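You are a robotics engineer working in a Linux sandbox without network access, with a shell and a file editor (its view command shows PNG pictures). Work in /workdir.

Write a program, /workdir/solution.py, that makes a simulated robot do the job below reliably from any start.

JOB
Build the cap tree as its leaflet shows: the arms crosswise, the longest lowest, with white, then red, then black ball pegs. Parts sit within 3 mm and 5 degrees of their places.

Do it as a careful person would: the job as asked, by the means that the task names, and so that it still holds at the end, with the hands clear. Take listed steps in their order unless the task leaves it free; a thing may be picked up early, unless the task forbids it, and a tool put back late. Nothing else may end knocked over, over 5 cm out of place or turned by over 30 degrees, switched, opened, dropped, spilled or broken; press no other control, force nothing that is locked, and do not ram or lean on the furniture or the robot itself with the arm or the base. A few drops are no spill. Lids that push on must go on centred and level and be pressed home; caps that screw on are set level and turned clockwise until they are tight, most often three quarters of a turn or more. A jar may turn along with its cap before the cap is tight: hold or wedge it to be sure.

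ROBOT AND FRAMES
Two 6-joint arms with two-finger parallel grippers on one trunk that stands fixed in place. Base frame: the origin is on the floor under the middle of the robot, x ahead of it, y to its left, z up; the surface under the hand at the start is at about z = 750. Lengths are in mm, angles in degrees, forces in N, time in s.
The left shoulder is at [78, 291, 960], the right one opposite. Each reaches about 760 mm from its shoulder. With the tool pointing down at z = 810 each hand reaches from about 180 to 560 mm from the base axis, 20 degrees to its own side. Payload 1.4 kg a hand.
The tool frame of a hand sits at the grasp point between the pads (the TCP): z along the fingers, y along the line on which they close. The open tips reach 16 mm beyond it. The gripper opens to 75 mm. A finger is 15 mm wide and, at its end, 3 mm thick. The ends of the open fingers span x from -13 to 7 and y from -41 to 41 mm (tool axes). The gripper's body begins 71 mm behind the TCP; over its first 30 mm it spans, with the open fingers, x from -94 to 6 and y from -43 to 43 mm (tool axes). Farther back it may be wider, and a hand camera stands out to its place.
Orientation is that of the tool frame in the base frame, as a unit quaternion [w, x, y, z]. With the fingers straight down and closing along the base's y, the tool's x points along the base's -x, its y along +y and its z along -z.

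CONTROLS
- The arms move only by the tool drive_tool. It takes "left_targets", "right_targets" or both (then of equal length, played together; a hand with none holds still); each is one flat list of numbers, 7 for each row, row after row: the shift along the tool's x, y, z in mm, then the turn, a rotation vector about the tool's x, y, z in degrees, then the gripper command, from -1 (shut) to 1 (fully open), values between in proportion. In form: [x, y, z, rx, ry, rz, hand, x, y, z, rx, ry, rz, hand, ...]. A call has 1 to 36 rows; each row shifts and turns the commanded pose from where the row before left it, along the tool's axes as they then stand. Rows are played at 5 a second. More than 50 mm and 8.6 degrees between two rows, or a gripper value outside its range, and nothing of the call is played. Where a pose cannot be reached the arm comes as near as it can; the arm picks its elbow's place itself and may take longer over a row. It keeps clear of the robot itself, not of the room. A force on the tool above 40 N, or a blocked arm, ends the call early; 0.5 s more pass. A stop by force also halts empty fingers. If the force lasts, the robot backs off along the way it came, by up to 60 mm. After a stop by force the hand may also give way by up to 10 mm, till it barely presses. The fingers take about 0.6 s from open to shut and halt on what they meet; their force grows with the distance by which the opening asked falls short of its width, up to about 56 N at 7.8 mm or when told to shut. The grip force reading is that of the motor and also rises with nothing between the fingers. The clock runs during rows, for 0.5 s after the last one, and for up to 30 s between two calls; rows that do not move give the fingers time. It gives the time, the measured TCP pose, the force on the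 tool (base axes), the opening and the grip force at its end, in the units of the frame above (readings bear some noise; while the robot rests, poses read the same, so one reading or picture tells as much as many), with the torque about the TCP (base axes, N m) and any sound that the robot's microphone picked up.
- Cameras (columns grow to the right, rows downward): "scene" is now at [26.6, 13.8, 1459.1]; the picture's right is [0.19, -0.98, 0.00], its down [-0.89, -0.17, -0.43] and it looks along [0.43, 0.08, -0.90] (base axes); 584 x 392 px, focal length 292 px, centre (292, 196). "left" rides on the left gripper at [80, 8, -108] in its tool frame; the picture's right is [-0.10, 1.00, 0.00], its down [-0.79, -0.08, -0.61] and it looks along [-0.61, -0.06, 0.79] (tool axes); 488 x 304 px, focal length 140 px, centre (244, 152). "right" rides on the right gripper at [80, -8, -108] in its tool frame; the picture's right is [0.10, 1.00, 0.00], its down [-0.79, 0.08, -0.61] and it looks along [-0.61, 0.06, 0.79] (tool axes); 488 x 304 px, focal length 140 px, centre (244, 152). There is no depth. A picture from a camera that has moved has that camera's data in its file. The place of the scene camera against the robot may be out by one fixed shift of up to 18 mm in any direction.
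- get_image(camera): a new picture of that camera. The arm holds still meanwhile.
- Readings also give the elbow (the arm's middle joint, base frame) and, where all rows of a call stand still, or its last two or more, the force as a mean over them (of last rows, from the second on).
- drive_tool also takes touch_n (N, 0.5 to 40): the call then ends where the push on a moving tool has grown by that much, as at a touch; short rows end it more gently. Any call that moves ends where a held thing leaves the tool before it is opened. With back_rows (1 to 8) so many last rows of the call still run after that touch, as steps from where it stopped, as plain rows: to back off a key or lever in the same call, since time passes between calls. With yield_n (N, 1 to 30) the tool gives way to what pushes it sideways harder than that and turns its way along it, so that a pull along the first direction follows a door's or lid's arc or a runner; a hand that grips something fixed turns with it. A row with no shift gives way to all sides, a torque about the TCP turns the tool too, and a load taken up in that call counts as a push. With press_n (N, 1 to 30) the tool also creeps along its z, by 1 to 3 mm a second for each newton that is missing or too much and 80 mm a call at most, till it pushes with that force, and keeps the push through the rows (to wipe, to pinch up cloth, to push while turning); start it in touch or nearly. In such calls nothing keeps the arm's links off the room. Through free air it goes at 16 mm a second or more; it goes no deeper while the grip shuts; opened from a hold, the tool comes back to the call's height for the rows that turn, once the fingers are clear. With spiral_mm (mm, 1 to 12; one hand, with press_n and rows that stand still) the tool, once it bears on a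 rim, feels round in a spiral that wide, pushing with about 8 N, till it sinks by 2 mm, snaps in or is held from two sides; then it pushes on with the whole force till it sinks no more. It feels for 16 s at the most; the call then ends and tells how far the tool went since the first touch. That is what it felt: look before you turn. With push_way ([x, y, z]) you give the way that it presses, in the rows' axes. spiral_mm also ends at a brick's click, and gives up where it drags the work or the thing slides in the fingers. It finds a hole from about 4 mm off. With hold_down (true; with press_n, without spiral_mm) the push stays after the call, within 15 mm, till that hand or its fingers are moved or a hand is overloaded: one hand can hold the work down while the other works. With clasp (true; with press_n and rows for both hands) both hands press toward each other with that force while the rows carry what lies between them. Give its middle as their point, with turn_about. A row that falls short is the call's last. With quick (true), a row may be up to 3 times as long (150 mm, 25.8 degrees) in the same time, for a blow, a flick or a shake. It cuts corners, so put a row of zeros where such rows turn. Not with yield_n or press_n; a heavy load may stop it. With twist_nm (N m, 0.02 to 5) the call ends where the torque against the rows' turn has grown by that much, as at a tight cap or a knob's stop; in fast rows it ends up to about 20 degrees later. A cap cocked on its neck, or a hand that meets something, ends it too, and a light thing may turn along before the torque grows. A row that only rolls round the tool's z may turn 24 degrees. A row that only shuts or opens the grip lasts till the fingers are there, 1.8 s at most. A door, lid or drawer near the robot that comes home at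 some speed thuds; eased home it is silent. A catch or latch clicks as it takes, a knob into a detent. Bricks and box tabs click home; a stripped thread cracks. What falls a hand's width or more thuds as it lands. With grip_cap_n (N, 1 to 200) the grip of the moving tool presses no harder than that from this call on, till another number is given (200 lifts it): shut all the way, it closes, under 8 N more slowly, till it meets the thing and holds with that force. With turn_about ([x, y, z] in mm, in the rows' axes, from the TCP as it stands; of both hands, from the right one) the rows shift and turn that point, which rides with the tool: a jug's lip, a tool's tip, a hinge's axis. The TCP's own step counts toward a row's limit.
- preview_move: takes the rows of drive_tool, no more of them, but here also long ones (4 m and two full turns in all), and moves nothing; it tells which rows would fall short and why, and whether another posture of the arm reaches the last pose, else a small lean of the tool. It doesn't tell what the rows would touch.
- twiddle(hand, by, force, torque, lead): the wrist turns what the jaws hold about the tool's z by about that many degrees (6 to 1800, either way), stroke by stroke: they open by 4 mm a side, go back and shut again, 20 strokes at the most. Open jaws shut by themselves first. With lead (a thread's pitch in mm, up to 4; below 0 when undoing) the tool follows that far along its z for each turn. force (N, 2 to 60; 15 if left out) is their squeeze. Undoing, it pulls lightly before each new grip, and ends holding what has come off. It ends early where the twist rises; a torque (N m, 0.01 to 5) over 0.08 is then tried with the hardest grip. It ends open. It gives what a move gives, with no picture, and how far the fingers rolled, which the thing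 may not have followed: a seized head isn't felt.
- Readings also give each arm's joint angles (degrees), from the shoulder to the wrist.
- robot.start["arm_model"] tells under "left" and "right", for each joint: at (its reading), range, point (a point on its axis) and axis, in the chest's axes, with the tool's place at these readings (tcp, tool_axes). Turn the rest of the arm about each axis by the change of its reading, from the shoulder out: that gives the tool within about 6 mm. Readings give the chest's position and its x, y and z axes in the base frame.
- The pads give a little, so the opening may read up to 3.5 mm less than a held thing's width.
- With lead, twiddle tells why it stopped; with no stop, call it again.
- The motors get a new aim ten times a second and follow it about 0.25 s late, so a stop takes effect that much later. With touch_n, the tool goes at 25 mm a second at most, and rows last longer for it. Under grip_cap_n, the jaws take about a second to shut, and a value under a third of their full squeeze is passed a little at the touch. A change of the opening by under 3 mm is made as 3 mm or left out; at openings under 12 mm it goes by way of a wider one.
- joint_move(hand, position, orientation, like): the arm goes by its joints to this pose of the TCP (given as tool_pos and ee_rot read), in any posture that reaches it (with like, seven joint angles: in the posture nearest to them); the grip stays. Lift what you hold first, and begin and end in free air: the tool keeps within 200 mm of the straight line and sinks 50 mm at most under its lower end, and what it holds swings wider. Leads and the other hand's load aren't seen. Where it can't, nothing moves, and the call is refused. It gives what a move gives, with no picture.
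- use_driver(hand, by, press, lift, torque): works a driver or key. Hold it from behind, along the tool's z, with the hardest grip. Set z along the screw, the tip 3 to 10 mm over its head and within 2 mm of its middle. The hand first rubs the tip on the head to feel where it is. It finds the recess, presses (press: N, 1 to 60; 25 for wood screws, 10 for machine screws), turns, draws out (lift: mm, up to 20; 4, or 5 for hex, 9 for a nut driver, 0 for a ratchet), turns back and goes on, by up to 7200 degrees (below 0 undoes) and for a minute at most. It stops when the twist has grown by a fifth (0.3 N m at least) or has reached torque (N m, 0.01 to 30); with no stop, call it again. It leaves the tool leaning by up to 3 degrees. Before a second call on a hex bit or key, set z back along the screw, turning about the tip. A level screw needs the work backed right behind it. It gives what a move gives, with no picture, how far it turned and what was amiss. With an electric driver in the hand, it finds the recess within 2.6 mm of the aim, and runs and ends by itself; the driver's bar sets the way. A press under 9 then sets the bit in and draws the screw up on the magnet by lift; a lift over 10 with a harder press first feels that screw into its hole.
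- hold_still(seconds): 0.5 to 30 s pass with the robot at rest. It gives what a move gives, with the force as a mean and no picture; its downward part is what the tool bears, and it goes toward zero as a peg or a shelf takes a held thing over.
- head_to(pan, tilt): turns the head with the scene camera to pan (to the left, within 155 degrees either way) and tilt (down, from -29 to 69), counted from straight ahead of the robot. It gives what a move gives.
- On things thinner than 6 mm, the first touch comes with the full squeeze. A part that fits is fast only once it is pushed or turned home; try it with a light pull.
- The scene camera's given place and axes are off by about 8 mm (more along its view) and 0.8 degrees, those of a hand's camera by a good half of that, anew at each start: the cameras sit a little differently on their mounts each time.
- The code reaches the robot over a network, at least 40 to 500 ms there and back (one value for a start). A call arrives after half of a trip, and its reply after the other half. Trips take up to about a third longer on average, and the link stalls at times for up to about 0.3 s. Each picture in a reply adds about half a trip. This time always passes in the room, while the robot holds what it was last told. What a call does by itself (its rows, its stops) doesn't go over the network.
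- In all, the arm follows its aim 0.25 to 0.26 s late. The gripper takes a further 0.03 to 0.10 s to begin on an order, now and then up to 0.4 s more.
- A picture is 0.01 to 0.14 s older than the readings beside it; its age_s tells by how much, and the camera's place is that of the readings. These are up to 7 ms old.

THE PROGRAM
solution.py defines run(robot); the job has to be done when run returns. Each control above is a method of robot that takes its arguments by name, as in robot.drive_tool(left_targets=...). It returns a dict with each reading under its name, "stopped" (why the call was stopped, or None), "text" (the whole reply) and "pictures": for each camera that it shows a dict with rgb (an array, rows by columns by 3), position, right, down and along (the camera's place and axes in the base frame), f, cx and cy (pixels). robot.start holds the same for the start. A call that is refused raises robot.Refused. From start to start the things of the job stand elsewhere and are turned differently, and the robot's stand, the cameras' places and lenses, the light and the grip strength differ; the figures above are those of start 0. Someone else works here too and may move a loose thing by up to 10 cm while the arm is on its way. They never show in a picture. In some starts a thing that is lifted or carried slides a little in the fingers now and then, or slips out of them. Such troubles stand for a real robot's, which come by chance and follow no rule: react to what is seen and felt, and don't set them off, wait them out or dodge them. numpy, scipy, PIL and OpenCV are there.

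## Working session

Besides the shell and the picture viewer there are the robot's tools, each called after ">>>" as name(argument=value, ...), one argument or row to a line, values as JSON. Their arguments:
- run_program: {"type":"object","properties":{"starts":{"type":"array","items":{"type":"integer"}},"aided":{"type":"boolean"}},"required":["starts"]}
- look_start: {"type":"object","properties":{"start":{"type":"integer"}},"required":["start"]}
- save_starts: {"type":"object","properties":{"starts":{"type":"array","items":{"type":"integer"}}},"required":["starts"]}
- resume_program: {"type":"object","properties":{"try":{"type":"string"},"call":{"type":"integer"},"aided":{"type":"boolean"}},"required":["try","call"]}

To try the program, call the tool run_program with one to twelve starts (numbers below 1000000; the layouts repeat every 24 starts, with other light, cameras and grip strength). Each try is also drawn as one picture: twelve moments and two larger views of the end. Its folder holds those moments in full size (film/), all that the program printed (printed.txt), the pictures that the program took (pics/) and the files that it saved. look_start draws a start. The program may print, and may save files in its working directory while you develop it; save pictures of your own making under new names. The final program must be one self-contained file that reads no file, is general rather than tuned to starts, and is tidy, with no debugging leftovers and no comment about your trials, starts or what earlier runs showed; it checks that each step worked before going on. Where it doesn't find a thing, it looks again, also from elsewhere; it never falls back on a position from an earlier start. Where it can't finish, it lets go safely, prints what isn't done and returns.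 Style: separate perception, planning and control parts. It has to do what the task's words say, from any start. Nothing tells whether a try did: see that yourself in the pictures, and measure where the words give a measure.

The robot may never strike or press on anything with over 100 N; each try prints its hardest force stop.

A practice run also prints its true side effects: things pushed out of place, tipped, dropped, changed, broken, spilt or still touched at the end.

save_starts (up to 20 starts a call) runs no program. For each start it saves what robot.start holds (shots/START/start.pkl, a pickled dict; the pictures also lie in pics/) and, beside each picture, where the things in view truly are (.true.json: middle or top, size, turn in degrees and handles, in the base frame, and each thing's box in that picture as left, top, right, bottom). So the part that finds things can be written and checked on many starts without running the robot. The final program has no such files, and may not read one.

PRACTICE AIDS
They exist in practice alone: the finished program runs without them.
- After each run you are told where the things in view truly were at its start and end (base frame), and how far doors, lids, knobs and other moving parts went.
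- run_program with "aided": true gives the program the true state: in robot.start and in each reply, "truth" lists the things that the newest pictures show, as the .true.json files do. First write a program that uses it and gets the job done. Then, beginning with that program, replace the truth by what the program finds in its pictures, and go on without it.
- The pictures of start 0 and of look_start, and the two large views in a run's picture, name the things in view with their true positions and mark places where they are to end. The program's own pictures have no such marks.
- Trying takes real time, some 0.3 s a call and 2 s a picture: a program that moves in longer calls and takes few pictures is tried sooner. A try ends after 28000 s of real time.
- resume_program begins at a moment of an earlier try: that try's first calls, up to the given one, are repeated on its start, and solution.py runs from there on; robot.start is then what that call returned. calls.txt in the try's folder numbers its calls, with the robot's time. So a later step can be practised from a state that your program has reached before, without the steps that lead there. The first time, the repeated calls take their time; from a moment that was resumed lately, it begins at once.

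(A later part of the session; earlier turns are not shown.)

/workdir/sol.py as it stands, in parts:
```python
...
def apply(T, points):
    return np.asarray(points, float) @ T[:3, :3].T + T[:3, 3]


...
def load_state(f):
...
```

View /workdir/m.png

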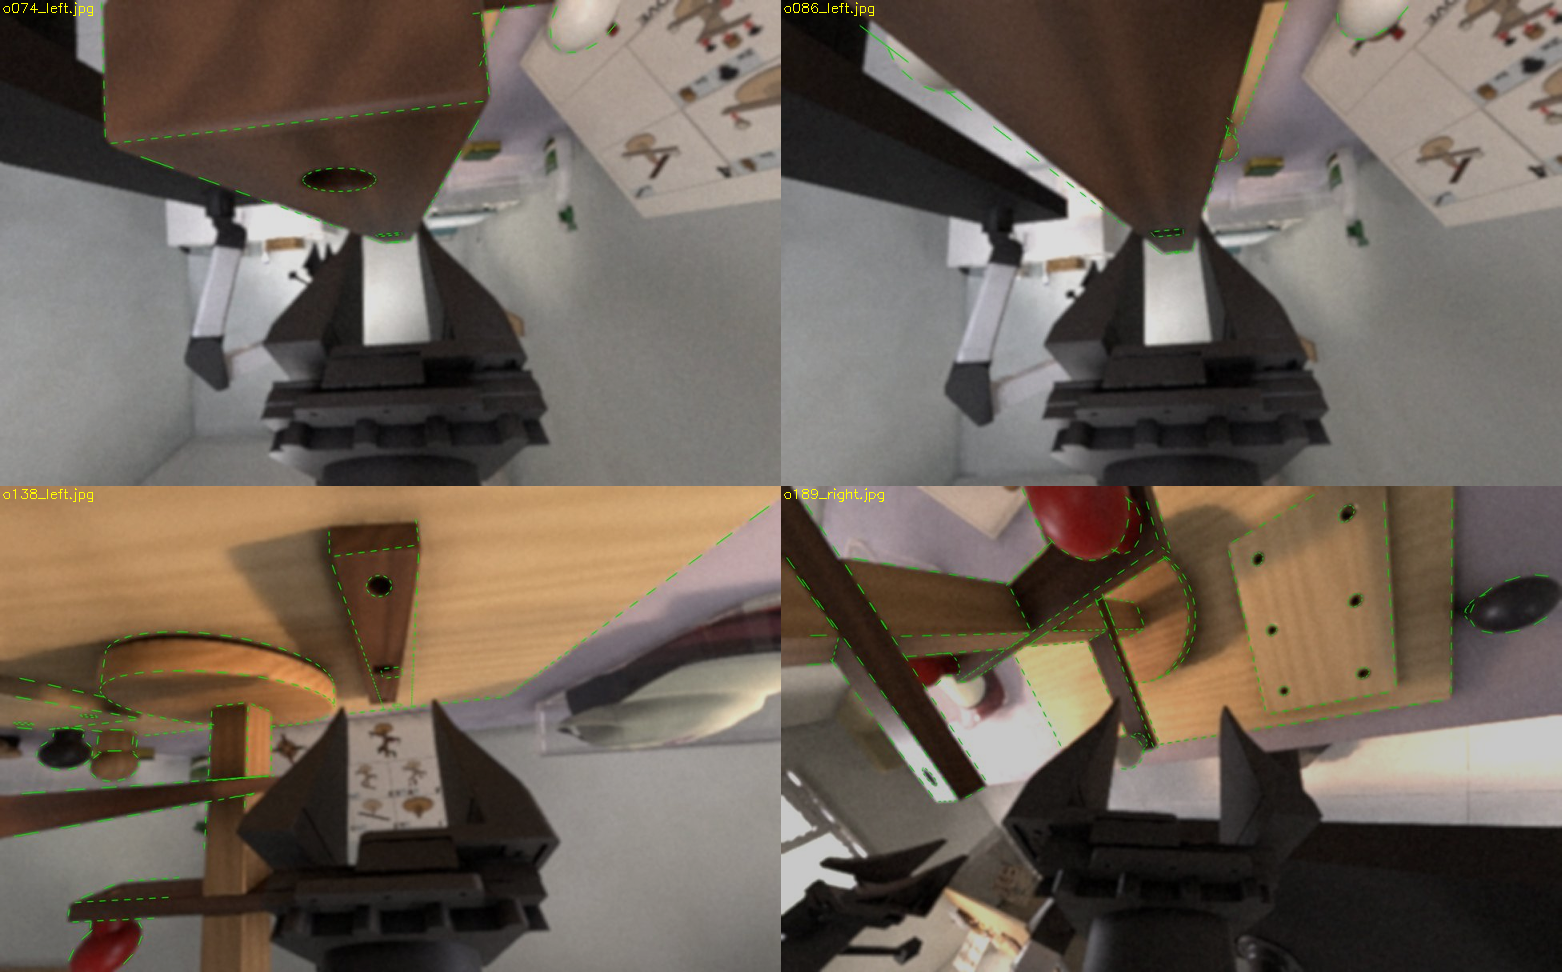

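```bash
cd /workdir && cat src/g_room.py src/h_plans.py
```

```text
# =============================================================================
# Planning: free room and paths through it
# =============================================================================

JOINT_REACH = np.array([8.0, 8, 7, 4, 3.5, 3])
FAR = 60.0
PARKED = {hand: inverse(hand, pose(tool_axes(-20 * side, 20), [250, 440 * side, 1000])) for hand, side in SIDE.items()}


def other(hand):
    return "right" if hand == "left" else "left"


class Space:
    """Distances to the nearest obstacle, on a grid over the table."""

    CELL, CORNER = 7.0, np.array([-20.0, -700, TABLE_Z])

    def __init__(self):
        self.cells = np.moveaxis(np.indices((124, 201, 66), np.float32), 0, -1) * self.CELL + np.float32(self.CORNER)
        self.fixed = np.full(self.cells.shape[:3], 200, np.float32)
        self.patches, self.shunned = {}, []

    def aversion(self, hand, T):
        """A cost for tool poses (..., 4, 4) near those at which this hand has had trouble."""
        cost = np.zeros(T.shape[:-2])
        for S in (S for name, S in self.shunned if name == hand):
            apart = norm(T[..., :3, 3] - S[:3, 3], axis=-1) / 70, norm(T[..., :3, :3] - S[:3, :3], axis=(-2, -1)) / 0.7
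            cost += 3 * np.exp(-apart[0] ** 2 - apart[1] ** 2)
        return cost

    def set_clutter(self, clutter):
        """Clutter is mapped generously, so some way into it still counts as a near miss."""
        distance = clutter.distance(self.cells) + 3
        self.fixed = np.float32(np.maximum(distance, distance / 3 + 4))
        for T in clutter.boxes:
            near = norm(self.cells - T[:3, 3], axis=-1) < CLEAR_BOX.radius + 150
            self.fixed[near] = np.minimum(self.fixed[near], CLEAR_BOX.distance(apply(inv(T), self.cells[near])))

    def field(self, bodies):
        field = self.fixed.copy()
        if len(self.patches) > 60:
            self.patches.clear()
        for body in bodies:
            key = body.name, body.T.round(1).tobytes()
            if key not in self.patches:
                corners = (apply(body.T, np.vstack(body.shape.hulls)) - self.CORNER) / self.CELL
                region = tuple(slice(max(int(a) - 12, 0), max(int(b) + 14, 0)) for a, b in zip(corners.min(0), corners.max(0)))
                self.patches[key] = region, np.float32(body.distance(self.cells[region]) - 1)
            region, distance = self.patches[key]
            field[region] = np.minimum(field[region], distance)
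        return field


class Room:
    """The room as one hand finds it: among these bodies, with an opening and perhaps a load.

    The other arm is taken to be at the joint angles `beside`, or else parked.
    """

    def __init__(self, belief, space, bodies, hand, opening, load=None, beside=None):
        self.belief, self.hand, self.load = belief, hand, load
        self.board = next(body for body in bodies if body.kind == "board")
        self.field = space.field([body for body in bodies if body is not self.board])
        spheres = gripper_spheres(opening)
        self.points, self.radii = spheres[:, :3], spheres[:, 3] + np.clip(-spheres[:, 2] / 14, 0, 6)
        self.guard = spheres[:, 3] + np.where(spheres[:, 2] > -70, 20, 9)
        self.neighbour, self.bulk = self._bulk(*belief.arm(other(hand), PARKED[other(hand)] if beside is None else beside))

    @staticmethod
    def _bulk(T, places, axes):
        """A few large spheres that hold a whole arm."""
        centres, radii = link_spheres(places, axes)
        hand = np.array([[-44, 0, -110], [-25, 0, -35], [70, 0, -118]]) @ np.swapaxes(T[..., :3, :3], -1, -2)
        return np.concatenate([centres, hand + T[..., None, :3, 3]], -2), np.r_[radii, 70, 62, 40] + 4

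    def distance(self, points):
        """How far points are from all but the table and the board."""
        index = np.moveaxis((points - Space.CORNER) / Space.CELL, -1, 0)
        return map_coordinates(self.field, index, order=1, mode="nearest")

    def gaps(self, points, radii):
        """Room around spheres. The flat ground may come closer, and overlaps count several times."""
        solid, ground = self.distance(points) - radii, points[..., 2] - TABLE_Z - radii
        low = ground < 50
        ground[low] = np.minimum(ground[low], self.board.distance(points[low]) - np.broadcast_to(radii, low.shape)[low])
        return np.minimum(np.minimum(solid, 3 * solid), np.minimum(ground + 6, 4 * ground))

    def _off_the_trunk(self, q):
        """Room to the zone that the robot keeps free round its trunk, which goes by the joints' readings."""
        T, places, axes = forward(self.hand, q)
        centres, radii = link_spheres(places, axes)
        skin = apply(self.load[1], self.load[0].skin[::6]) if self.load else np.zeros((0, 3))
        points = np.concatenate([place_points(T, np.vstack([self.points, skin])), centres[:, :7]], 1)
        distance, near = np.full(points.shape[:2], 200.0), points[..., 0] < 230
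        distance[near] = TRUNK.distance(points[near])
        return 3 * (distance - np.r_[self.guard, np.full(len(skin), 15), radii[:7] + 4])

    def clearance(self, q):
        """The least room (mm) around arm, gripper and load, for each row of joint angles."""
        T, places, axes = self.belief.arm(self.hand, q)
        centres, radii = link_spheres(places, axes)
        bulk, sizes = self._bulk(T, places, axes)
        parts = [self.gaps(place_points(T, self.points), self.radii), self.gaps(centres[:, :7], radii[:7] + 4),
                 (norm(bulk[:, :, None] - self.neighbour, axis=-1) - self.bulk).min(2) - sizes, self._off_the_trunk(q)]
        if self.load:
            shape, held = self.load
            links = (centres - T[:, None, :3, 3]) @ T[:, :3, :3]
            skin = place_points(T @ held, shape.skin[::2])
            parts += [shape.distance(apply(inv(held), links)) - radii + 15, self.gaps(skin, 3),
                      (norm(skin[:, ::4, None] - self.neighbour, axis=-1) - self.bulk).min(2)]
        return np.where(joint_margin(q) > 1, np.min([part.min(1) for part in parts], 0), -FAR)

    def cover(self, point, eyes):
        """How badly the point is hidden from each of the eyes: 1 by things, which may leave some of it, 3 by the chest."""
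        beam = point + np.linspace(0.25, 0.9, 12)[:, None] * (eyes[:, None] - point)
        return np.maximum(self.distance(beam).min(1) < 4, 3 * CHEST.blocks(eyes, point - 15 * Z, -CHEST_MARGIN))

    def route(self, start, goal):
        """Joint angles along a free way between two postures, or None."""
        ways = (self._route(start, goal, want, seed) for seed, want in enumerate((22, 18, 13, 9)))
        return next((way for way in ways if way is not None), None)

    def _route(self, start, goal, want, seed):
        ends = np.array([start, goal])
        at_ends = np.minimum(self.clearance(ends) - 2, want)

        def need(q):
            away = norm((q[:, None] - ends) * JOINT_REACH, axis=-1)
            return np.minimum((at_ends + np.maximum(away - 10, 0) * want / 220).min(1), want)

        def stretch(a, b):
            return np.linspace(a, b, int(norm((b - a) * JOINT_REACH) / 14) + 2)

        def is_free(a, b):
            q = stretch(a, b)
            return all((self.clearance(part) >= need(part)).all() for part in (q[::5], q))

        if is_free(start, goal):
            return stretch(start, goal)
        nodes = self._waypoints(ends, np.random.default_rng(seed), seed > 0)
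        nodes = np.vstack([ends, nodes[self.clearance(nodes) >= need(nodes)]])
        cost, free = norm((nodes[:, None] - nodes) * JOINT_REACH, axis=-1) ** 1.2 + 30, set()
        for _ in range(700):
            before = dijkstra(cost, indices=0, return_predecessors=True)[1]
            if before[1] < 0:
                break
            way = [1]
            while way[-1]:
                way.append(before[way[-1]])
            for a, b in zip(way, way[1:]):
                if (a, b) not in free and not is_free(nodes[a], nodes[b]):
                    cost[a, b] = cost[b, a] = 0
                    break
                free.add((a, b))
            else:
                return np.vstack([stretch(nodes[b], nodes[a]) for a, b in zip(way, way[1:])][::-1])
        return None

    def _waypoints(self, ends, rng, thorough):
        """Postures up and back from both ends, and scattered between them; if `thorough`, also all round them."""
        backed, around = [], []
        for T in self.belief.arm(self.hand, ends)[0]:
            inward = unit((SHOULDER[self.hand] - T[:3, 3]) * [1, 1, 0])
            backed += [shifted(T, up * Z + back * way) for up in (0, 50, 110, 190) for back in (0, 60, 140)
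                       for way in (-T[:3, 2], inward)]
            steps = (rng.normal(size=(500, 6)) * [45, 45, 30, 4, 4, 4] + [0, 0, 25, 0, 0, 0]) * rng.uniform(0.4, 2, (500, 1))
            q = self.belief.joints_for(self.hand, np.array([twist(step, T[:3, 3]) @ T for step in steps]))
            around += list(q[self.clearance(q) > 8][:70]) if thorough else []
        backed = np.unique(np.vstack([ends, self.belief.joints_for(self.hand, np.array(backed))]), axis=0)
        backed = np.vstack([backed[joint_margin(backed) > 2], *around])
        a, b = backed[rng.integers(len(backed), size=(2, 160))]
        mixed = a + rng.random((160, 1)) * (b - a) + rng.normal(size=(160, 6)) * 14 + [0, -10, 0, 0, 0, 0]
        return np.vstack([backed, mixed])

    def vantage(self, point, distance, slope, start, avoid=()):
        """Postures from which the hand's camera looks down at the point by about `slope`, best first.

        Views along the lines from the `avoid` places are shunned.
        """
        R = np.array([tool_axes(heading, tilt) @ rot(lean * X) for heading in range(0, 360, 15)
                      for tilt in (-25, -10, 5, 20, 35, 50, 65) for lean in (-25, 0, 25)])
        sight = R @ unit(np.array([-0.25, 0, 1]))
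        eyes = point - distance * sight
        q = self.belief.joints_for(self.hand, poses(R, eyes - R @ CAMERA_PLACE))
        good = np.flatnonzero((joint_margin(q) > 6) & (sight[:, 2] < -0.3))
        q, sight = q[good], sight[good]
        if not len(q):
            return q
        cost = norm((q - start) * JOINT_REACH, axis=1) / 400 + 2 * self.cover(point, eyes[good])
        cost += ((np.degrees(np.arcsin(-sight[:, 2])) - slope) / 20) ** 2
        for eye in avoid:
            cost += 3 * np.maximum(np.abs(sight @ unit(point - eye)) - 0.5, 0) ** 2 / 0.2
        q = q[np.argsort(cost)[:120]]
        return q[self.clearance(q) > 20]


# =============================================================================
# Planning: the tree, and how each part gets to its place
# =============================================================================

LEVELS = [("long arm", "white peg", "block"), ("medium arm", "red peg", "block"), ("short arm", "black peg", "top")]
PART_NAMES = ["foot"] + [name for arm, peg, cap in LEVELS for name in (arm, cap, peg, peg)]
# For each kind: its width in the grip, the turns about its axis that leave it the same, how deep
# it goes into its seat, and the tool's tilt against it that shows the hand's camera both.
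WIDTH = {"arm": TIMBER, "block": TIMBER, "top": 47.4, "peg": 37.4}
SYMMETRY = {"arm": 2, "block": 4, "top": 4, "peg": 24}
DEPTH = {"arm": TENON_LENGTH, "block": TENON_LENGTH - ARM_THICK, "top": TENON_LENGTH - ARM_THICK, "peg": PIN_LENGTH}
BEST_TILT = {"arm": 20, "block": 33, "top": 33, "peg": 28}
JAW_ROOM, STANDOFF, LIFT, HOVER, PUSH_GAP = 18.0, 55.0, 25.0, 14.0, 8.0
DETOUR_COST, HOPELESS = 3.0, 40.0


def turns(count):
    return poses(spin(2, np.arange(count) * 360 / count), 0)


def aloft(T):
    return T[2, 3] > BOARD_Z + 75


def lift_from(T):
    """How far a part at this pose must rise to be free."""
    return TENON_LENGTH + 8 if aloft(T) else LIFT


class Grips:
    """Tool poses in a part's frame. `hold` is the cost of each as a hold, `seat` its cost for seating the part.

    The open hand comes and goes along its fingers and upward, or if `steep` a short way straight up.
    """

    def __init__(self, kind, G, hold, opening, steep=False):
        self.poses, self.hold, self.opening, self.steep = G, hold, opening, steep
        askew = np.degrees(np.arccos(np.clip(G[:, 2, :3] @ tool_axes(0, BEST_TILT[kind])[2], -1, 1)))
        crooked = (kind in ("block", "arm")) & (np.abs(G[:, :2, 1]).max(1) < np.cos(np.radians(7)))
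        lopsided = (kind == "arm") * np.maximum(np.abs(G[:, 0, 3]) - 55, 0)
        self.seat = (askew / (17 if kind == "peg" else 25)) ** 2 + (lopsided / 12) ** 2 + HOPELESS * crooked

    def retreat(self, tools, T):
        """The step back from the part at pose T, for tool poses (..., 4, 4)."""
        way = Z - (0 if self.steep else 2) * tools[..., :3, 2]
        return way / norm(way, axis=-1, keepdims=True) * STANDOFF * (0.6 if self.steep or aloft(T) else 1)

    @classmethod
    def sift(cls, name, grips, opening, steep=False):
        """Those of the (pose, cost) grips in which only the pads touch the part."""
        body = Body(name, np.eye(4))
        G, hold = np.array([grip for grip, _ in grips]), np.array([cost for _, cost in grips])
        spheres = gripper_spheres(opening - JAW_ROOM)
        room = body.shape.distance(place_points(G, spheres[:, :3])) - spheres[:, 3]
        fits = (room.min(1) > -1) & (room[:, spheres[:, 2] < -60].min(1) > 6)
        return cls(body.kind, G[fits], hold[fits], opening, steep)


def present_grip(body, grips):
    """The grip in which a body is held, once it was taken with one of these."""
    return Grips(body.kind, inv(body.local)[None], np.zeros(1), grips.opening, grips.steep)


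def arm_grip(tilt, x, height, lean=0):
    """Across an arm, `x` from its middle, with the lowest fingertip at that height over its underside."""
    R = rot(lean * X) @ tool_axes(0, tilt)
    tips = np.array(list(product((FINGER_BACK, FINGER[0, 2]), (1, -1), FINGER[:1, 0]))) * [1, (TIMBER + JAW_ROOM) / 2, 1]
    z = height - (tips @ R.T)[:, 2].min()
    return pose(R, [x, np.tan(np.radians(lean)) * (ARM_THICK / 2 - z), z])


def plain_grips(name):
    """Grips with the jaws square to a part's faces, or across its ball."""
    kind, grips = name.split()[-1], []
    if kind == "arm":
        for tilt, x, height in product(range(-20, 51, 5), (0, -25, 25, -50, 50), (2.5, 5)):
            grips.append((arm_grip(tilt, x, height), (x / 30) ** 2 + (height - 2.5) / 2))
    else:
        heights = {"block": (50, 38), "top": (52,), "peg": (42,)}[kind]
        leans = {"block": (0,), "top": (0, -20, 20), "peg": (0, -15, 15, -30, 30)}[kind]
        for heading, tilt, lean, z, back in product(range(0, 90, 15 if kind == "top" else 90), range(-60, 111, 10),
                                                    leans, heights, (0, 5)):
            R = tool_axes(heading, tilt) @ rot(lean * X)
            grips.append((pose(R, z * Z + R @ [1.5, 0, -back]), back / 10 + (heights[0] - z) / 40 + (lean / 40) ** 2))
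    return Grips.sift(name, grips, WIDTH[kind] + JAW_ROOM)
< truncated lines 284-329 >
... self.depth = name, support, local, depth
        self.bearer, self.part = bearer, None

    @property
    def T(self):
        return self.support.T @ self.local

    @property
    def base(self):
        """The body that takes the part."""
        return self.bearer.part if self.bearer else self.support

    @property
    def seat(self):
        """The place as its bearer truly stands, turned toward the plan's heading as far as the play allows."""
        if not self.bearer:
            return self.T
        off = self.bearer.offset(self.bearer.part, self.bearer.T)
        return twist(off, self.bearer.T[:3, 3]) @ self.T @ pose(rot(-np.clip(off[5], -1.5, 1.5) * Z))

    @property
    def mouth(self):
        """Where the part's underside is as it begins to go in."""
        return apply(self.seat, self.depth * Z)

    def offset(self, body, T):
        """The twist from this place's pose T to the body, for the nearest of the body's equal poses."""
        gaps = [gap_between(turned, body.T, T[:3, 3]) for turned in T @ turns(SYMMETRY[body.kind])]
        gap = min(gaps, key=lambda g: norm(g[3:]))
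        if body.kind == "peg":
            gap[3:] = rotvec(turn_onto(T[:3, 2], body.axis))
        return gap


def tree_places(foot, heading):
    """The tree's places in the leaflet's order."""
    places, post = [], None

    def add(name, local, bearer):
        places.append(Place(name, foot, local, DEPTH[name.split()[-1]], bearer))
        return places[-1]

    for level, (arm, peg, cap) in enumerate(LEVELS):
        T = pose(rot((heading + 90 * level) * Z), (90 + 86 * level) * Z)
        crossbar = add(arm, T, post)
        post = add(cap, T @ pose(p=ARM_THICK * Z), post)
        for end in (1, -1):
            add(peg, T @ pose(p=[end * (ARM_LENGTH[arm] / 2 - HOLE_INSET), 0, ARM_THICK - PIN_LENGTH]), crossbar)
    return places


class Move:
    """One hand takes the body at `grip`, one of `grips`, and sets it at `place`, turned by `turn` (own frame).

    Without a turn, the hand pushes it there.
    """

    def __init__(self, cost, body=None, hand=None, grip=None, grips=None, place=None, turn=None):
        self.cost, self.body, self.hand, self.grip, self.grips = cost, body, hand, grip, grips
        self.place, self.turn = place, turn


class Planner:
    """Chooses hands and grips for one body, among the other bodies as they stand."""

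    def __init__(self, belief, space, bodies, body, grips=None):
        self.belief, self.space, self.body, self.others = belief, space, body, [b for b in bodies if b is not body]
        self.grips, self.turns = grips or GRIPS[body.name], turns(SYMMETRY[body.kind])
        self.rooms = {hand: Room(belief, space, self.others, hand, self.grips.opening) for hand in SIDE}
        rough = not grips and ROUGH_GRIPS.get(body.name)
        self.rough = rough and Planner(belief, space, bodies, body, rough)

    def access(self, hand, T, rise, wanted):
        """Cost (grip, turn) of having the hand on the body at pose T, for the `wanted` grips.

        It counts the joints' margin and the room around the hand (there, backed off, and risen),
        whether the hand's camera has the body in sight, and earlier trouble in such a posture.
        """
        cost = np.full((len(self.grips.poses), len(self.turns)), np.inf)
        at = (T @ self.turns)[None] @ self.grips.poses[wanted, None]
        stations = np.repeat(at[:, :, None], 3, 2)
        stations[:, :, 1, :3, 3] += self.grips.retreat(at, T)
        stations[:, :, 2, 2, 3] += rise
        q = self.belief.joints_for(hand, stations)
        margin = joint_margin(q).min(-1)
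        some = np.where(margin > (1.2 if self.body.parent in SIDE else 3), (np.maximum(22 - margin, 0) / 12) ** 2, np.inf)
        reached = np.isfinite(some)
        if reached.any():
            room = self.rooms[hand]
            clear = room.clearance(q[reached].reshape(-1, 6)).reshape(-1, 3)
            some[reached] += (np.maximum(9 - clear.min(1), 0) / 4) ** 2 + np.clip(25 - clear[:, 1], 0, 25) / 30
            some[reached] += self.space.aversion(hand, at[reached])
            eyes = place_points(stations[reached][:, :2].reshape(-1, 4, 4), CAMERA_PLACE[None])[:, 0]
            some[reached] += 1.5 * room.cover(apply(T, self.body.shape.centre), eyes).reshape(-1, 2).sum(1)
        cost[wanted] = some
        return cost

    def take(self, hand, T=None, wanted=slice(None)):
        if T is None and self.body.parent in SIDE:
            return np.where((np.arange(len(self.turns)) == 0) & (hand == self.body.parent), 0, np.inf)[None]
        T = self.body.T if T is None else T
        return self.access(hand, T, lift_from(T), wanted)

    def least_take(self, T=None):
        """The cost of the easiest way to take the body, with a rough grip if need be."""
        cost = min((self.take(hand, T).min(1) + self.grips.hold).min() for hand in SIDE)
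        return min(cost, 1 + self.rough.least_take(T)) if self.rough and cost > 3 else cost

    def put(self, hand, place, wanted=slice(None)):
        """Like `take`, for setting the body down; with the grips' own costs."""
        skin = apply(place.T, self.body.shape.skin)
        own = self.grips.hold + self.grips.seat * (place.depth > 0) + 2 * max(18 - TRUNK.distance(skin).min(), 0)
        loose = [b for b in self.others if b.parent is None and b.kind not in ("board", "foot")]
        if any(norm(b.centre - place.T[:3, 3]) < 250 and b.distance(skin).min() < 3 for b in loose):
            own = own + HOPELESS
        return self.access(hand, place.T, place.depth + HOVER, wanted) + own[:, None]

    def _join(self, hand, take, put, place):
        """The cheapest move for these costs at both ends."""
        total = take.min(1) + put.min(1)
        j = total.argmin()
        first, last = self.turns[take[j].argmin()], self.turns[put[j].argmin()]
        return Move(total[j], self.body, hand, first @ self.grips.poses[j], self.grips, place, last @ inv(first))

    def direct(self, place):
        """The cheapest way to bring the body to the place in one grip."""
        takes = {hand: self.take(hand) for hand in SIDE}
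        return cheapest(self._join(hand, take, self.put(hand, place, take.min(1) < HOPELESS), place) for hand, take in takes.items())

    def stops(self):
        """Free places where the body can wait: holes of the rack, then spots on the board and the table."""
        body, room, rng = self.body, self.rooms["left"], np.random.default_rng(0)
        board, lying = room.board, BLOBS[body.kind][3]
        if body.kind == "peg":
            holes = [Place(body.name, board, pose(p=[x, y, 10]), PIN_LENGTH) for x, y in RACK_HOLES]
            yield from (hole for hole in holes if room.distance(apply(hole.T, [body.shape.centre]))[0] > 32)
        here = inv(board.T) @ body.T
        for k in range(4000):
            heading, spot = rng.integers(24) * 15, rng.uniform([-140, -480], [120, 400])
            if body.kind == "arm" and k % 3 == 0:
                heading = np.degrees(np.arctan2(here[1, 0], here[0, 0])) + rng.normal(0, 8)
                spot = rng.normal(here[:2, 3], 70)
            R = rot(heading * Z) @ rot(lying * (body.kind == "peg" or rng.random() < 0.4) * Y)
            shadow = (body.shape.skin - body.shape.centre) @ R.T + [*spot, 0]
            outside = board.shape.distance(at_level(shadow[:, :2], 4.0))
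            on_board = (outside < -3).mean() > (0.8 if body.kind == "arm" else 0.999)
            on_rack = (board.shape.distance(at_level(shadow[:, :2], 22.0)) < 13).any()
            if not on_rack and (on_board or outside.min() > 10) and shadow[:, 0].min() > -170:
                middle = (shadow - body.shape.skin @ R.T)[0, :2]
                height = 8 * on_board - (np.vstack(body.shape.hulls) @ R.T)[:, 2].min()
                place = Place(body.name, board, pose(R, [*middle, height]))
                if room.distance(apply(place.T, body.shape.skin)).min() > (16 if on_board else 45):
                    yield place

    def detour(self, place, limit, later, leeway=5.0):
        """The best move to a stop from which the body can reach the place, there as planner `later` finds it.

        Only grips within `leeway` of the least cost are tried, and the more stops the larger it is.
        """
        best = Move(limit)
        takes, puts = {hand: self.take(hand) for hand in SIDE}, {hand: later.put(hand, place) for hand in SIDE}
        least = min(take.min() for take in takes.values()), min(put.min() for put in puts.values())
        for stop in islice(self.stops(), int(leeway * (8 if self.body.kind == "peg" else 32))):
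            spare = min(best.cost - DETOUR_COST - sum(least), leeway)
            if spare < 0.7:
                break
            second = min((later.take(hand, stop.T, put.min(1) < least[1] + spare).min(1) + put.min(1)).min()
                         for hand, put in puts.items())
            if second < least[1] + spare:
                first = cheapest(self._join(hand, take, self.put(hand, stop, take.min(1) < least[0] + spare), stop)
                                 for hand, take in takes.items())
                first.cost += DETOUR_COST + second + 0.5 * (stop.depth == 0)
                best = cheapest([best, first])
        return best

    def fetch(self, place, limit, later=None):
        """Like `detour`. If that does badly: with rough grips, more widely, or to a stop that will do for now."""
        best = Move(limit)
        for leeway, then, extra in ((5, later or self, 0), (5, self, DETOUR_COST + 1), (15, later or self, 0)):
            for planner in filter(None, (self, self.rough)):
                if best.cost > DETOUR_COST + (1 if planner is self and leeway == 5 else 6) + extra:
                    move = planner.detour(place, best.cost - extra, then, leeway)
                    move.cost += extra
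                    best = cheapest([best, move]) if move.body else best
        return best

    def set_down(self):
        """The easiest move of a held body to any free spot on the ground, or to just above one."""
        spots, best = [stop for stop in islice(self.stops(), 200) if not stop.depth], Move(HOPELESS)
        for rise in (0, 5, 10, 18):
            move = cheapest(self.direct(Place(s.name, s.support, shifted(s.local, rise * Z))) for s in spots)
            move.cost += rise
            best = cheapest([best, move])
            if best.cost < rise + 6:
                break
        return best

    def shove(self):
        """The best push along an arm's length, to where a grip reaches it."""
        body, board, moves = self.body, self.rooms["left"].board, []
        pusher = Planner(self.belief, self.space, self.others, body, pushing_grips(body.name))
        for k, turn in enumerate(self.turns):
            for length in range(30, 101, 10):
                T = body.T @ pose(p=length * turn[:3, 0])
                skin, stop = apply(T, body.shape.skin), Place(body.name, board, inv(board.T) @ T)
                room = min(self.rooms["left"].distance(skin).min(), board.distance(skin + 5 * Z).min() + 4)
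                if room < 4 or apply(inv(board.T), skin)[:, 0].min() < -200:
                    break
                for hand in SIDE:
                    cost = (pusher.take(hand) + pusher.take(hand, T))[:, k] + pusher.grips.hold + length / 50
                    if cost.min() < HOPELESS:
                        grip = turn @ pusher.grips.poses[cost.argmin()]
                        total = cost.min() + self.least_take(T) + 2 * DETOUR_COST
                        moves.append(Move(total, body, hand, grip, pusher.grips, stop))
        return cheapest(moves)

    def bring(self, place):
        """The next move toward the place: all the way, or to a stop if that gives a better grip."""
        direct = self.direct(place)
        best = cheapest([direct, self.fetch(place, direct.cost - 1)])
        if self.body.kind == "arm" and best.cost > 11:
            best = cheapest([best, self.shove(), self.rough.direct(place)])
        return best


def cheapest(moves):
    return min([move for move in moves if move.body and move.cost < HOPELESS], key=lambda move: move.cost, default=Move(HOPELESS))


class Rehearsal:
    """The rest of the build thought through: which part goes where, and which must be fetched early."""

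    def __init__(self, belief, space, places):
        self.belief, self.space, self.places = belief, space, [place for place in places if not place.part]
        self.parts, self.early, self.costs = {}, [], {}
        for name in sorted({place.name for place in self.places}, key=lambda name: (name != "block", name)):
            self._assign(name)
        for place in self.places:
            if self.costs[place] > DETOUR_COST + 3 and self.early:
                self.costs[place] = min(self.costs[place], self._rate(self.parts[place], place)[0])
        self.cost = sum(self.costs.values())

    def planner(self, body, place):
        """A planner for the body among the things as they will stand when the place's turn has come."""
        done = self.places[:self.places.index(place)]
        later = {p.name for p in self.places if p not in done and p is not place}
        gone = [self.parts.get(p) for p in done] + self.early
        bodies = [b for b in self.belief.bodies if b not in gone and (b.parent or b.name in later or b.kind in ("board", "foot"))]
        ghosts = [Body(p.name, p.T) for p in done]
        for ghost in ghosts:
            ghost.parent = place.support
        return Planner(self.belief, self.space, bodies + ghosts, body)

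    def _rate(self, body, place):
        """The cost of bringing the body to the place in its turn, and whether to fetch it early for that."""
        then = self.planner(body, place)
        takes, puts = [then.take(hand) for hand in SIDE], [then.put(hand, place) for hand in SIDE]
        by_stop = DETOUR_COST + 1 + np.min(puts)
        cost = min(HOPELESS, *((take.min(1) + put.min(1)).min() for take, put in zip(takes, puts)))
        if cost > by_stop:
            cost = min(cost, by_stop + then.least_take())
        if cost > by_stop + 1.5:
            now = Planner(self.belief, self.space, [b for b in self.belief.bodies if b not in self.early], body)
            early = by_stop + 1 + now.least_take()
            if early < cost:
                return early, True
        return cost, False

    def _assign(self, name):
        places = [place for place in self.places if place.name == name]
        parts = [body for body in self.belief.of_kind(name) if body.parent is None]
        rated = {(body, place): self._rate(body, place) for body in parts for place in places}
        pairs = min((list(zip(order, places)) for order in permutations(parts)), key=lambda pairs: sum(rated[p][0] for p in pairs))
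        for body, place in pairs:
            self.parts[place], self.costs[place] = body, rated[body, place][0]
            self.early += [body] * rated[body, place][1]
```

```bash
cd /workdir && sed -n '/^class Clutter/,$p' src/f_search.py; cat t22.py; ls runs/021_start2/*.pkl; grep -n "def load_state" -A25 dbg.py
```

```text
class Clutter:
    """What else stands on the table: all that no view shows to be empty, grown from the table upward."""

    CELL, LAYERS = 8.0, 36

    def __init__(self):
        grid = area_grid(self.CELL)
        heights = TABLE_Z + self.CELL * (np.arange(self.LAYERS) + 0.5)
        self.cells = np.float32(np.stack([at_level(grid, z) for z in heights], 2))
        self.empty, self.seen = np.zeros((2,) + self.cells.shape[:3], bool)
        self.field, self.boxes = np.full(self.empty.shape, 200.0), []

    def carve(self, views, bodies):
        board = next(body for body in bodies if body.kind == "board")
        for view in views:
            bare = cv2.medianBlur(np.uint8(view.bare), 5)
            known = view.depth_map([body for body in bodies if body is not board], 5)
            bare = cv2.erode(bare | (known > 0), np.ones((3, 3), np.uint8))
            uv, depth = view.project(self.cells)
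            inside = (depth > 40) & (uv > 0).all(-1) & (uv < view.free.shape[::-1]).all(-1)
            column, row = uv[inside].astype(int).T
            shown = (view.free[row, column] > 0) & ((known[row, column] == 0) | (depth[inside] < known[row, column]))
            self.seen[inside] |= shown
            self.empty[inside] |= shown & (bare[row, column] > 0)
        solid = self.seen & ~self.empty
        solid[..., 0] &= self.cells[:, :, 0, 0] > apply(board.T, board.shape.hulls[0])[:, 0].min()
        solid[..., 0] = cv2.morphologyEx(np.uint8(solid[..., 0]), cv2.MORPH_OPEN, np.ones((2, 2), np.uint8))
        for k in range(1, self.LAYERS):
            solid[..., k] &= solid[..., k - 1] | np.pad(solid[:-1, :, k - 1], ((1, 0), (0, 0)))
        self.boxes = [find_box(views, corner + BOX_MIDDLE) for corner in self._heaps(solid.sum(2) * self.CELL)]
        for T in self.boxes:
            over = CLEAR_BOX.distance(at_level(apply(inv(T), self.cells[:, :, 0])[..., :2], 100.0)) < 30
            solid[over, int(CLEAR_BOX.height / self.CELL):] = False
        if solid.any():
            depth, distance = distance_transform_edt(solid), distance_transform_edt(~solid)
            self.field = self.CELL * np.where(solid, 0.5 - depth, distance - 0.5)

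    def _heaps(self, heights):
        """The nearest corner of each broad, low heap."""
        covered = cv2.morphologyEx(np.uint8(heights > 20), cv2.MORPH_OPEN, np.ones((6, 6), np.uint8))
        count, labels = cv2.connectedComponents(covered)
        for k in range(1, count):
            xy = self.cells[labels == k, 0, :2]
            if np.ptp(xy, axis=0).min() > 140 and np.median(heights[labels == k]) < 200:
                yield xy.min(0) - self.CELL / 2

    def distance(self, points):
        index = (points - self.cells[0, 0, 0]) / self.CELL
        inside = np.clip(index, 0, np.array(self.field.shape) - 1)
        return map_coordinates(self.field, np.moveaxis(inside, -1, 0), order=1) + self.CELL * norm(index - inside, axis=-1)

from sol import *
import time,sys
B,C,S,places=load_state(sys.argv[1])
b=B.of_kind('medium arm')[0];pl=(places or tree_places(B.of_kind("foot")[0],0))[4]
for h in SIDE: B.moved(h,forward(h,PARKED[h])[0])
for it in range(3):
    P=Planner(B,S,B.bodies,b);t=time.time();m=P.bring(pl);print(m.cost,m.turn is None,b.T[:3,3],m.place.T[:3,3],'%.0fs'%(time.time()-t))
    T=b.T@m.grip;q=B.joints_for(m.hand,shifted(T,m.grips.retreat(T,b.T)));room=Room(B,S,P.others+[b],m.hand,m.grips.opening);t=time.time()
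    path=room.route(PARKED[m.hand],q);print('  in',T[:3,3],T[:3,2]*10,None if path is None else (len(path),room.clearance(path).min()),'%.1fs'%(time.time()-t))
    if m.place is pl: break
    B.displace(b,m.place.T,spread(1,1))
runs/021_start2/states1.pkl
runs/021_start2/states10.pkl
runs/021_start2/states11.pkl
runs/021_start2/states2.pkl
runs/021_start2/states3.pkl
runs/021_start2/states4.pkl
runs/021_start2/states5.pkl
runs/021_start2/states6.pkl
runs/021_start2/states7.pkl
runs/021_start2/states8.pkl
runs/021_start2/states9.pkl
runs/021_start2/statet138.pkl
runs/021_start2/statet151.pkl
runs/021_start2/statet156.pkl
runs/021_start2/statet161.pkl
runs/021_start2/statet166.pkl
runs/021_start2/statet185.pkl
runs/021_start2/statet191.pkl
runs/021_start2/statet74.pkl
runs/021_start2/statet86.pkl
86:def load_state(f):
87-    d=_pk.load(open(f,'rb'));B=Belief.__new__(Belief);B.bodies=[Body(n,T) for n,T,_,_ in d['bodies']];ob=lambda k:B.bodies[k] if isinstance(k,int) else k
88-    for b,(_,_,l,p) in zip(B.bodies,d['bodies']): b.local,b.parent=l,ob(p)
89-    B.P,B.error,B.joints,B.opening,B.mount=d['P'],d['error'],d['joints'],d['opening'],d['mount'];B.slots={ob(k):v for k,v in d['slots'].items()}
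90-    C=Clutter();C.field=np.float64(d['field']);C.boxes=d['boxes'];trim(C);S=Space();S.set_clutter(C);places=[]
91-    if d['places']:
92-        places=tree_places(B.of_kind('foot')[0],_yaw(d['places'][0][0]))
93-        for p,(_,k) in zip(places,d['places']): p.part=ob(k)
94-    return B,C,S,places
95-def debug_end(job):
96-    job.rig.look('scene')
97-    for p in job.places:
98-        if p.part: note('END',p.name,p.offset(p.part,p.T),p.offset(p.part,p.seat))
99-    if job.rig.truth:
100-        L=list({(t['name'],tuple(t['centre'])):t for c in('scene','left','right') for t in truth_of(job.rig.robot.get_image(camera=c)) if 'size' in t}.values())
101-        ts=[(p,_true(p.part,L)) for p in job.places if p.part];f=_true(job.belief.of_kind('foot')[0],L);out=[]
102-        for k in range(0,len(ts)-3,4):
103-            a,b=ts[k+2][1],ts[k+3][1]
104-            if a and b and f: d=np.array(a['centre'])-b['centre'];out.append('%.1f/%.1f'%((np.degrees(np.arctan2(d[1],d[0]))-f['yaw']+45)%90-45,ts[k][0].offset(ts[k][0].part,ts[k][0].T)[5]))
105-        note('TRUE yaw',*out,'tilt',max([t['tilt'] for _,t in ts if t]+[0]),'unmatched',sum(not t for _,t in ts),'foot %.1f'%_err(job.belief.of_kind('foot')[0],L)[3] if f else '')
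106-    print('pics',_N[0],'t',int(_time.time()-_T0))
```

```bash
cd /workdir && export OMP_NUM_THREADS=1 && cat > t27.py <<'EOF'
"""t27.py DIR K...: clutter height maps of saved survey states"""
from sol import *
import sys
ims=[]
for k in sys.argv[2:]:
    B,C,S,places=load_state(f'{sys.argv[1]}/state{k}.pkl')
    h=(C.field<0).sum(2)*8
    im=cv2.applyColorMap(np.uint8(np.clip(h,0,255)),cv2.COLORMAP_JET);im[h==0]=255
    im=cv2.resize(im,None,fx=3,fy=3,interpolation=cv2.INTER_NEAREST)
    o=C.cells[0,0,0,:2]
    for b in B.bodies[1:]:
        for p in apply(b.T,b.shape.skin[::3]):
            i,j=((p[:2]-o)/8*3+1.5).astype(int)
            if 0<=i<im.shape[0] and 0<=j<im.shape[1]: im[i,j]=0
    im=np.ascontiguousarray(im[::-1,::-1]);cv2.putText(im,k,(5,20),0,0.7,(0,0,0),2);ims.append(im)
while len(ims)%3: ims.append(ims[0]*0)
cv2.imwrite('m.png',np.vstack([np.hstack(ims[i:i+3]) for i in range(0,len(ims),3)]))
EOF
python3 t27.py runs/021_start2 s1 s2 s3 s4 s5 s7 s8 s9 s11
```

```text
(no output)
```

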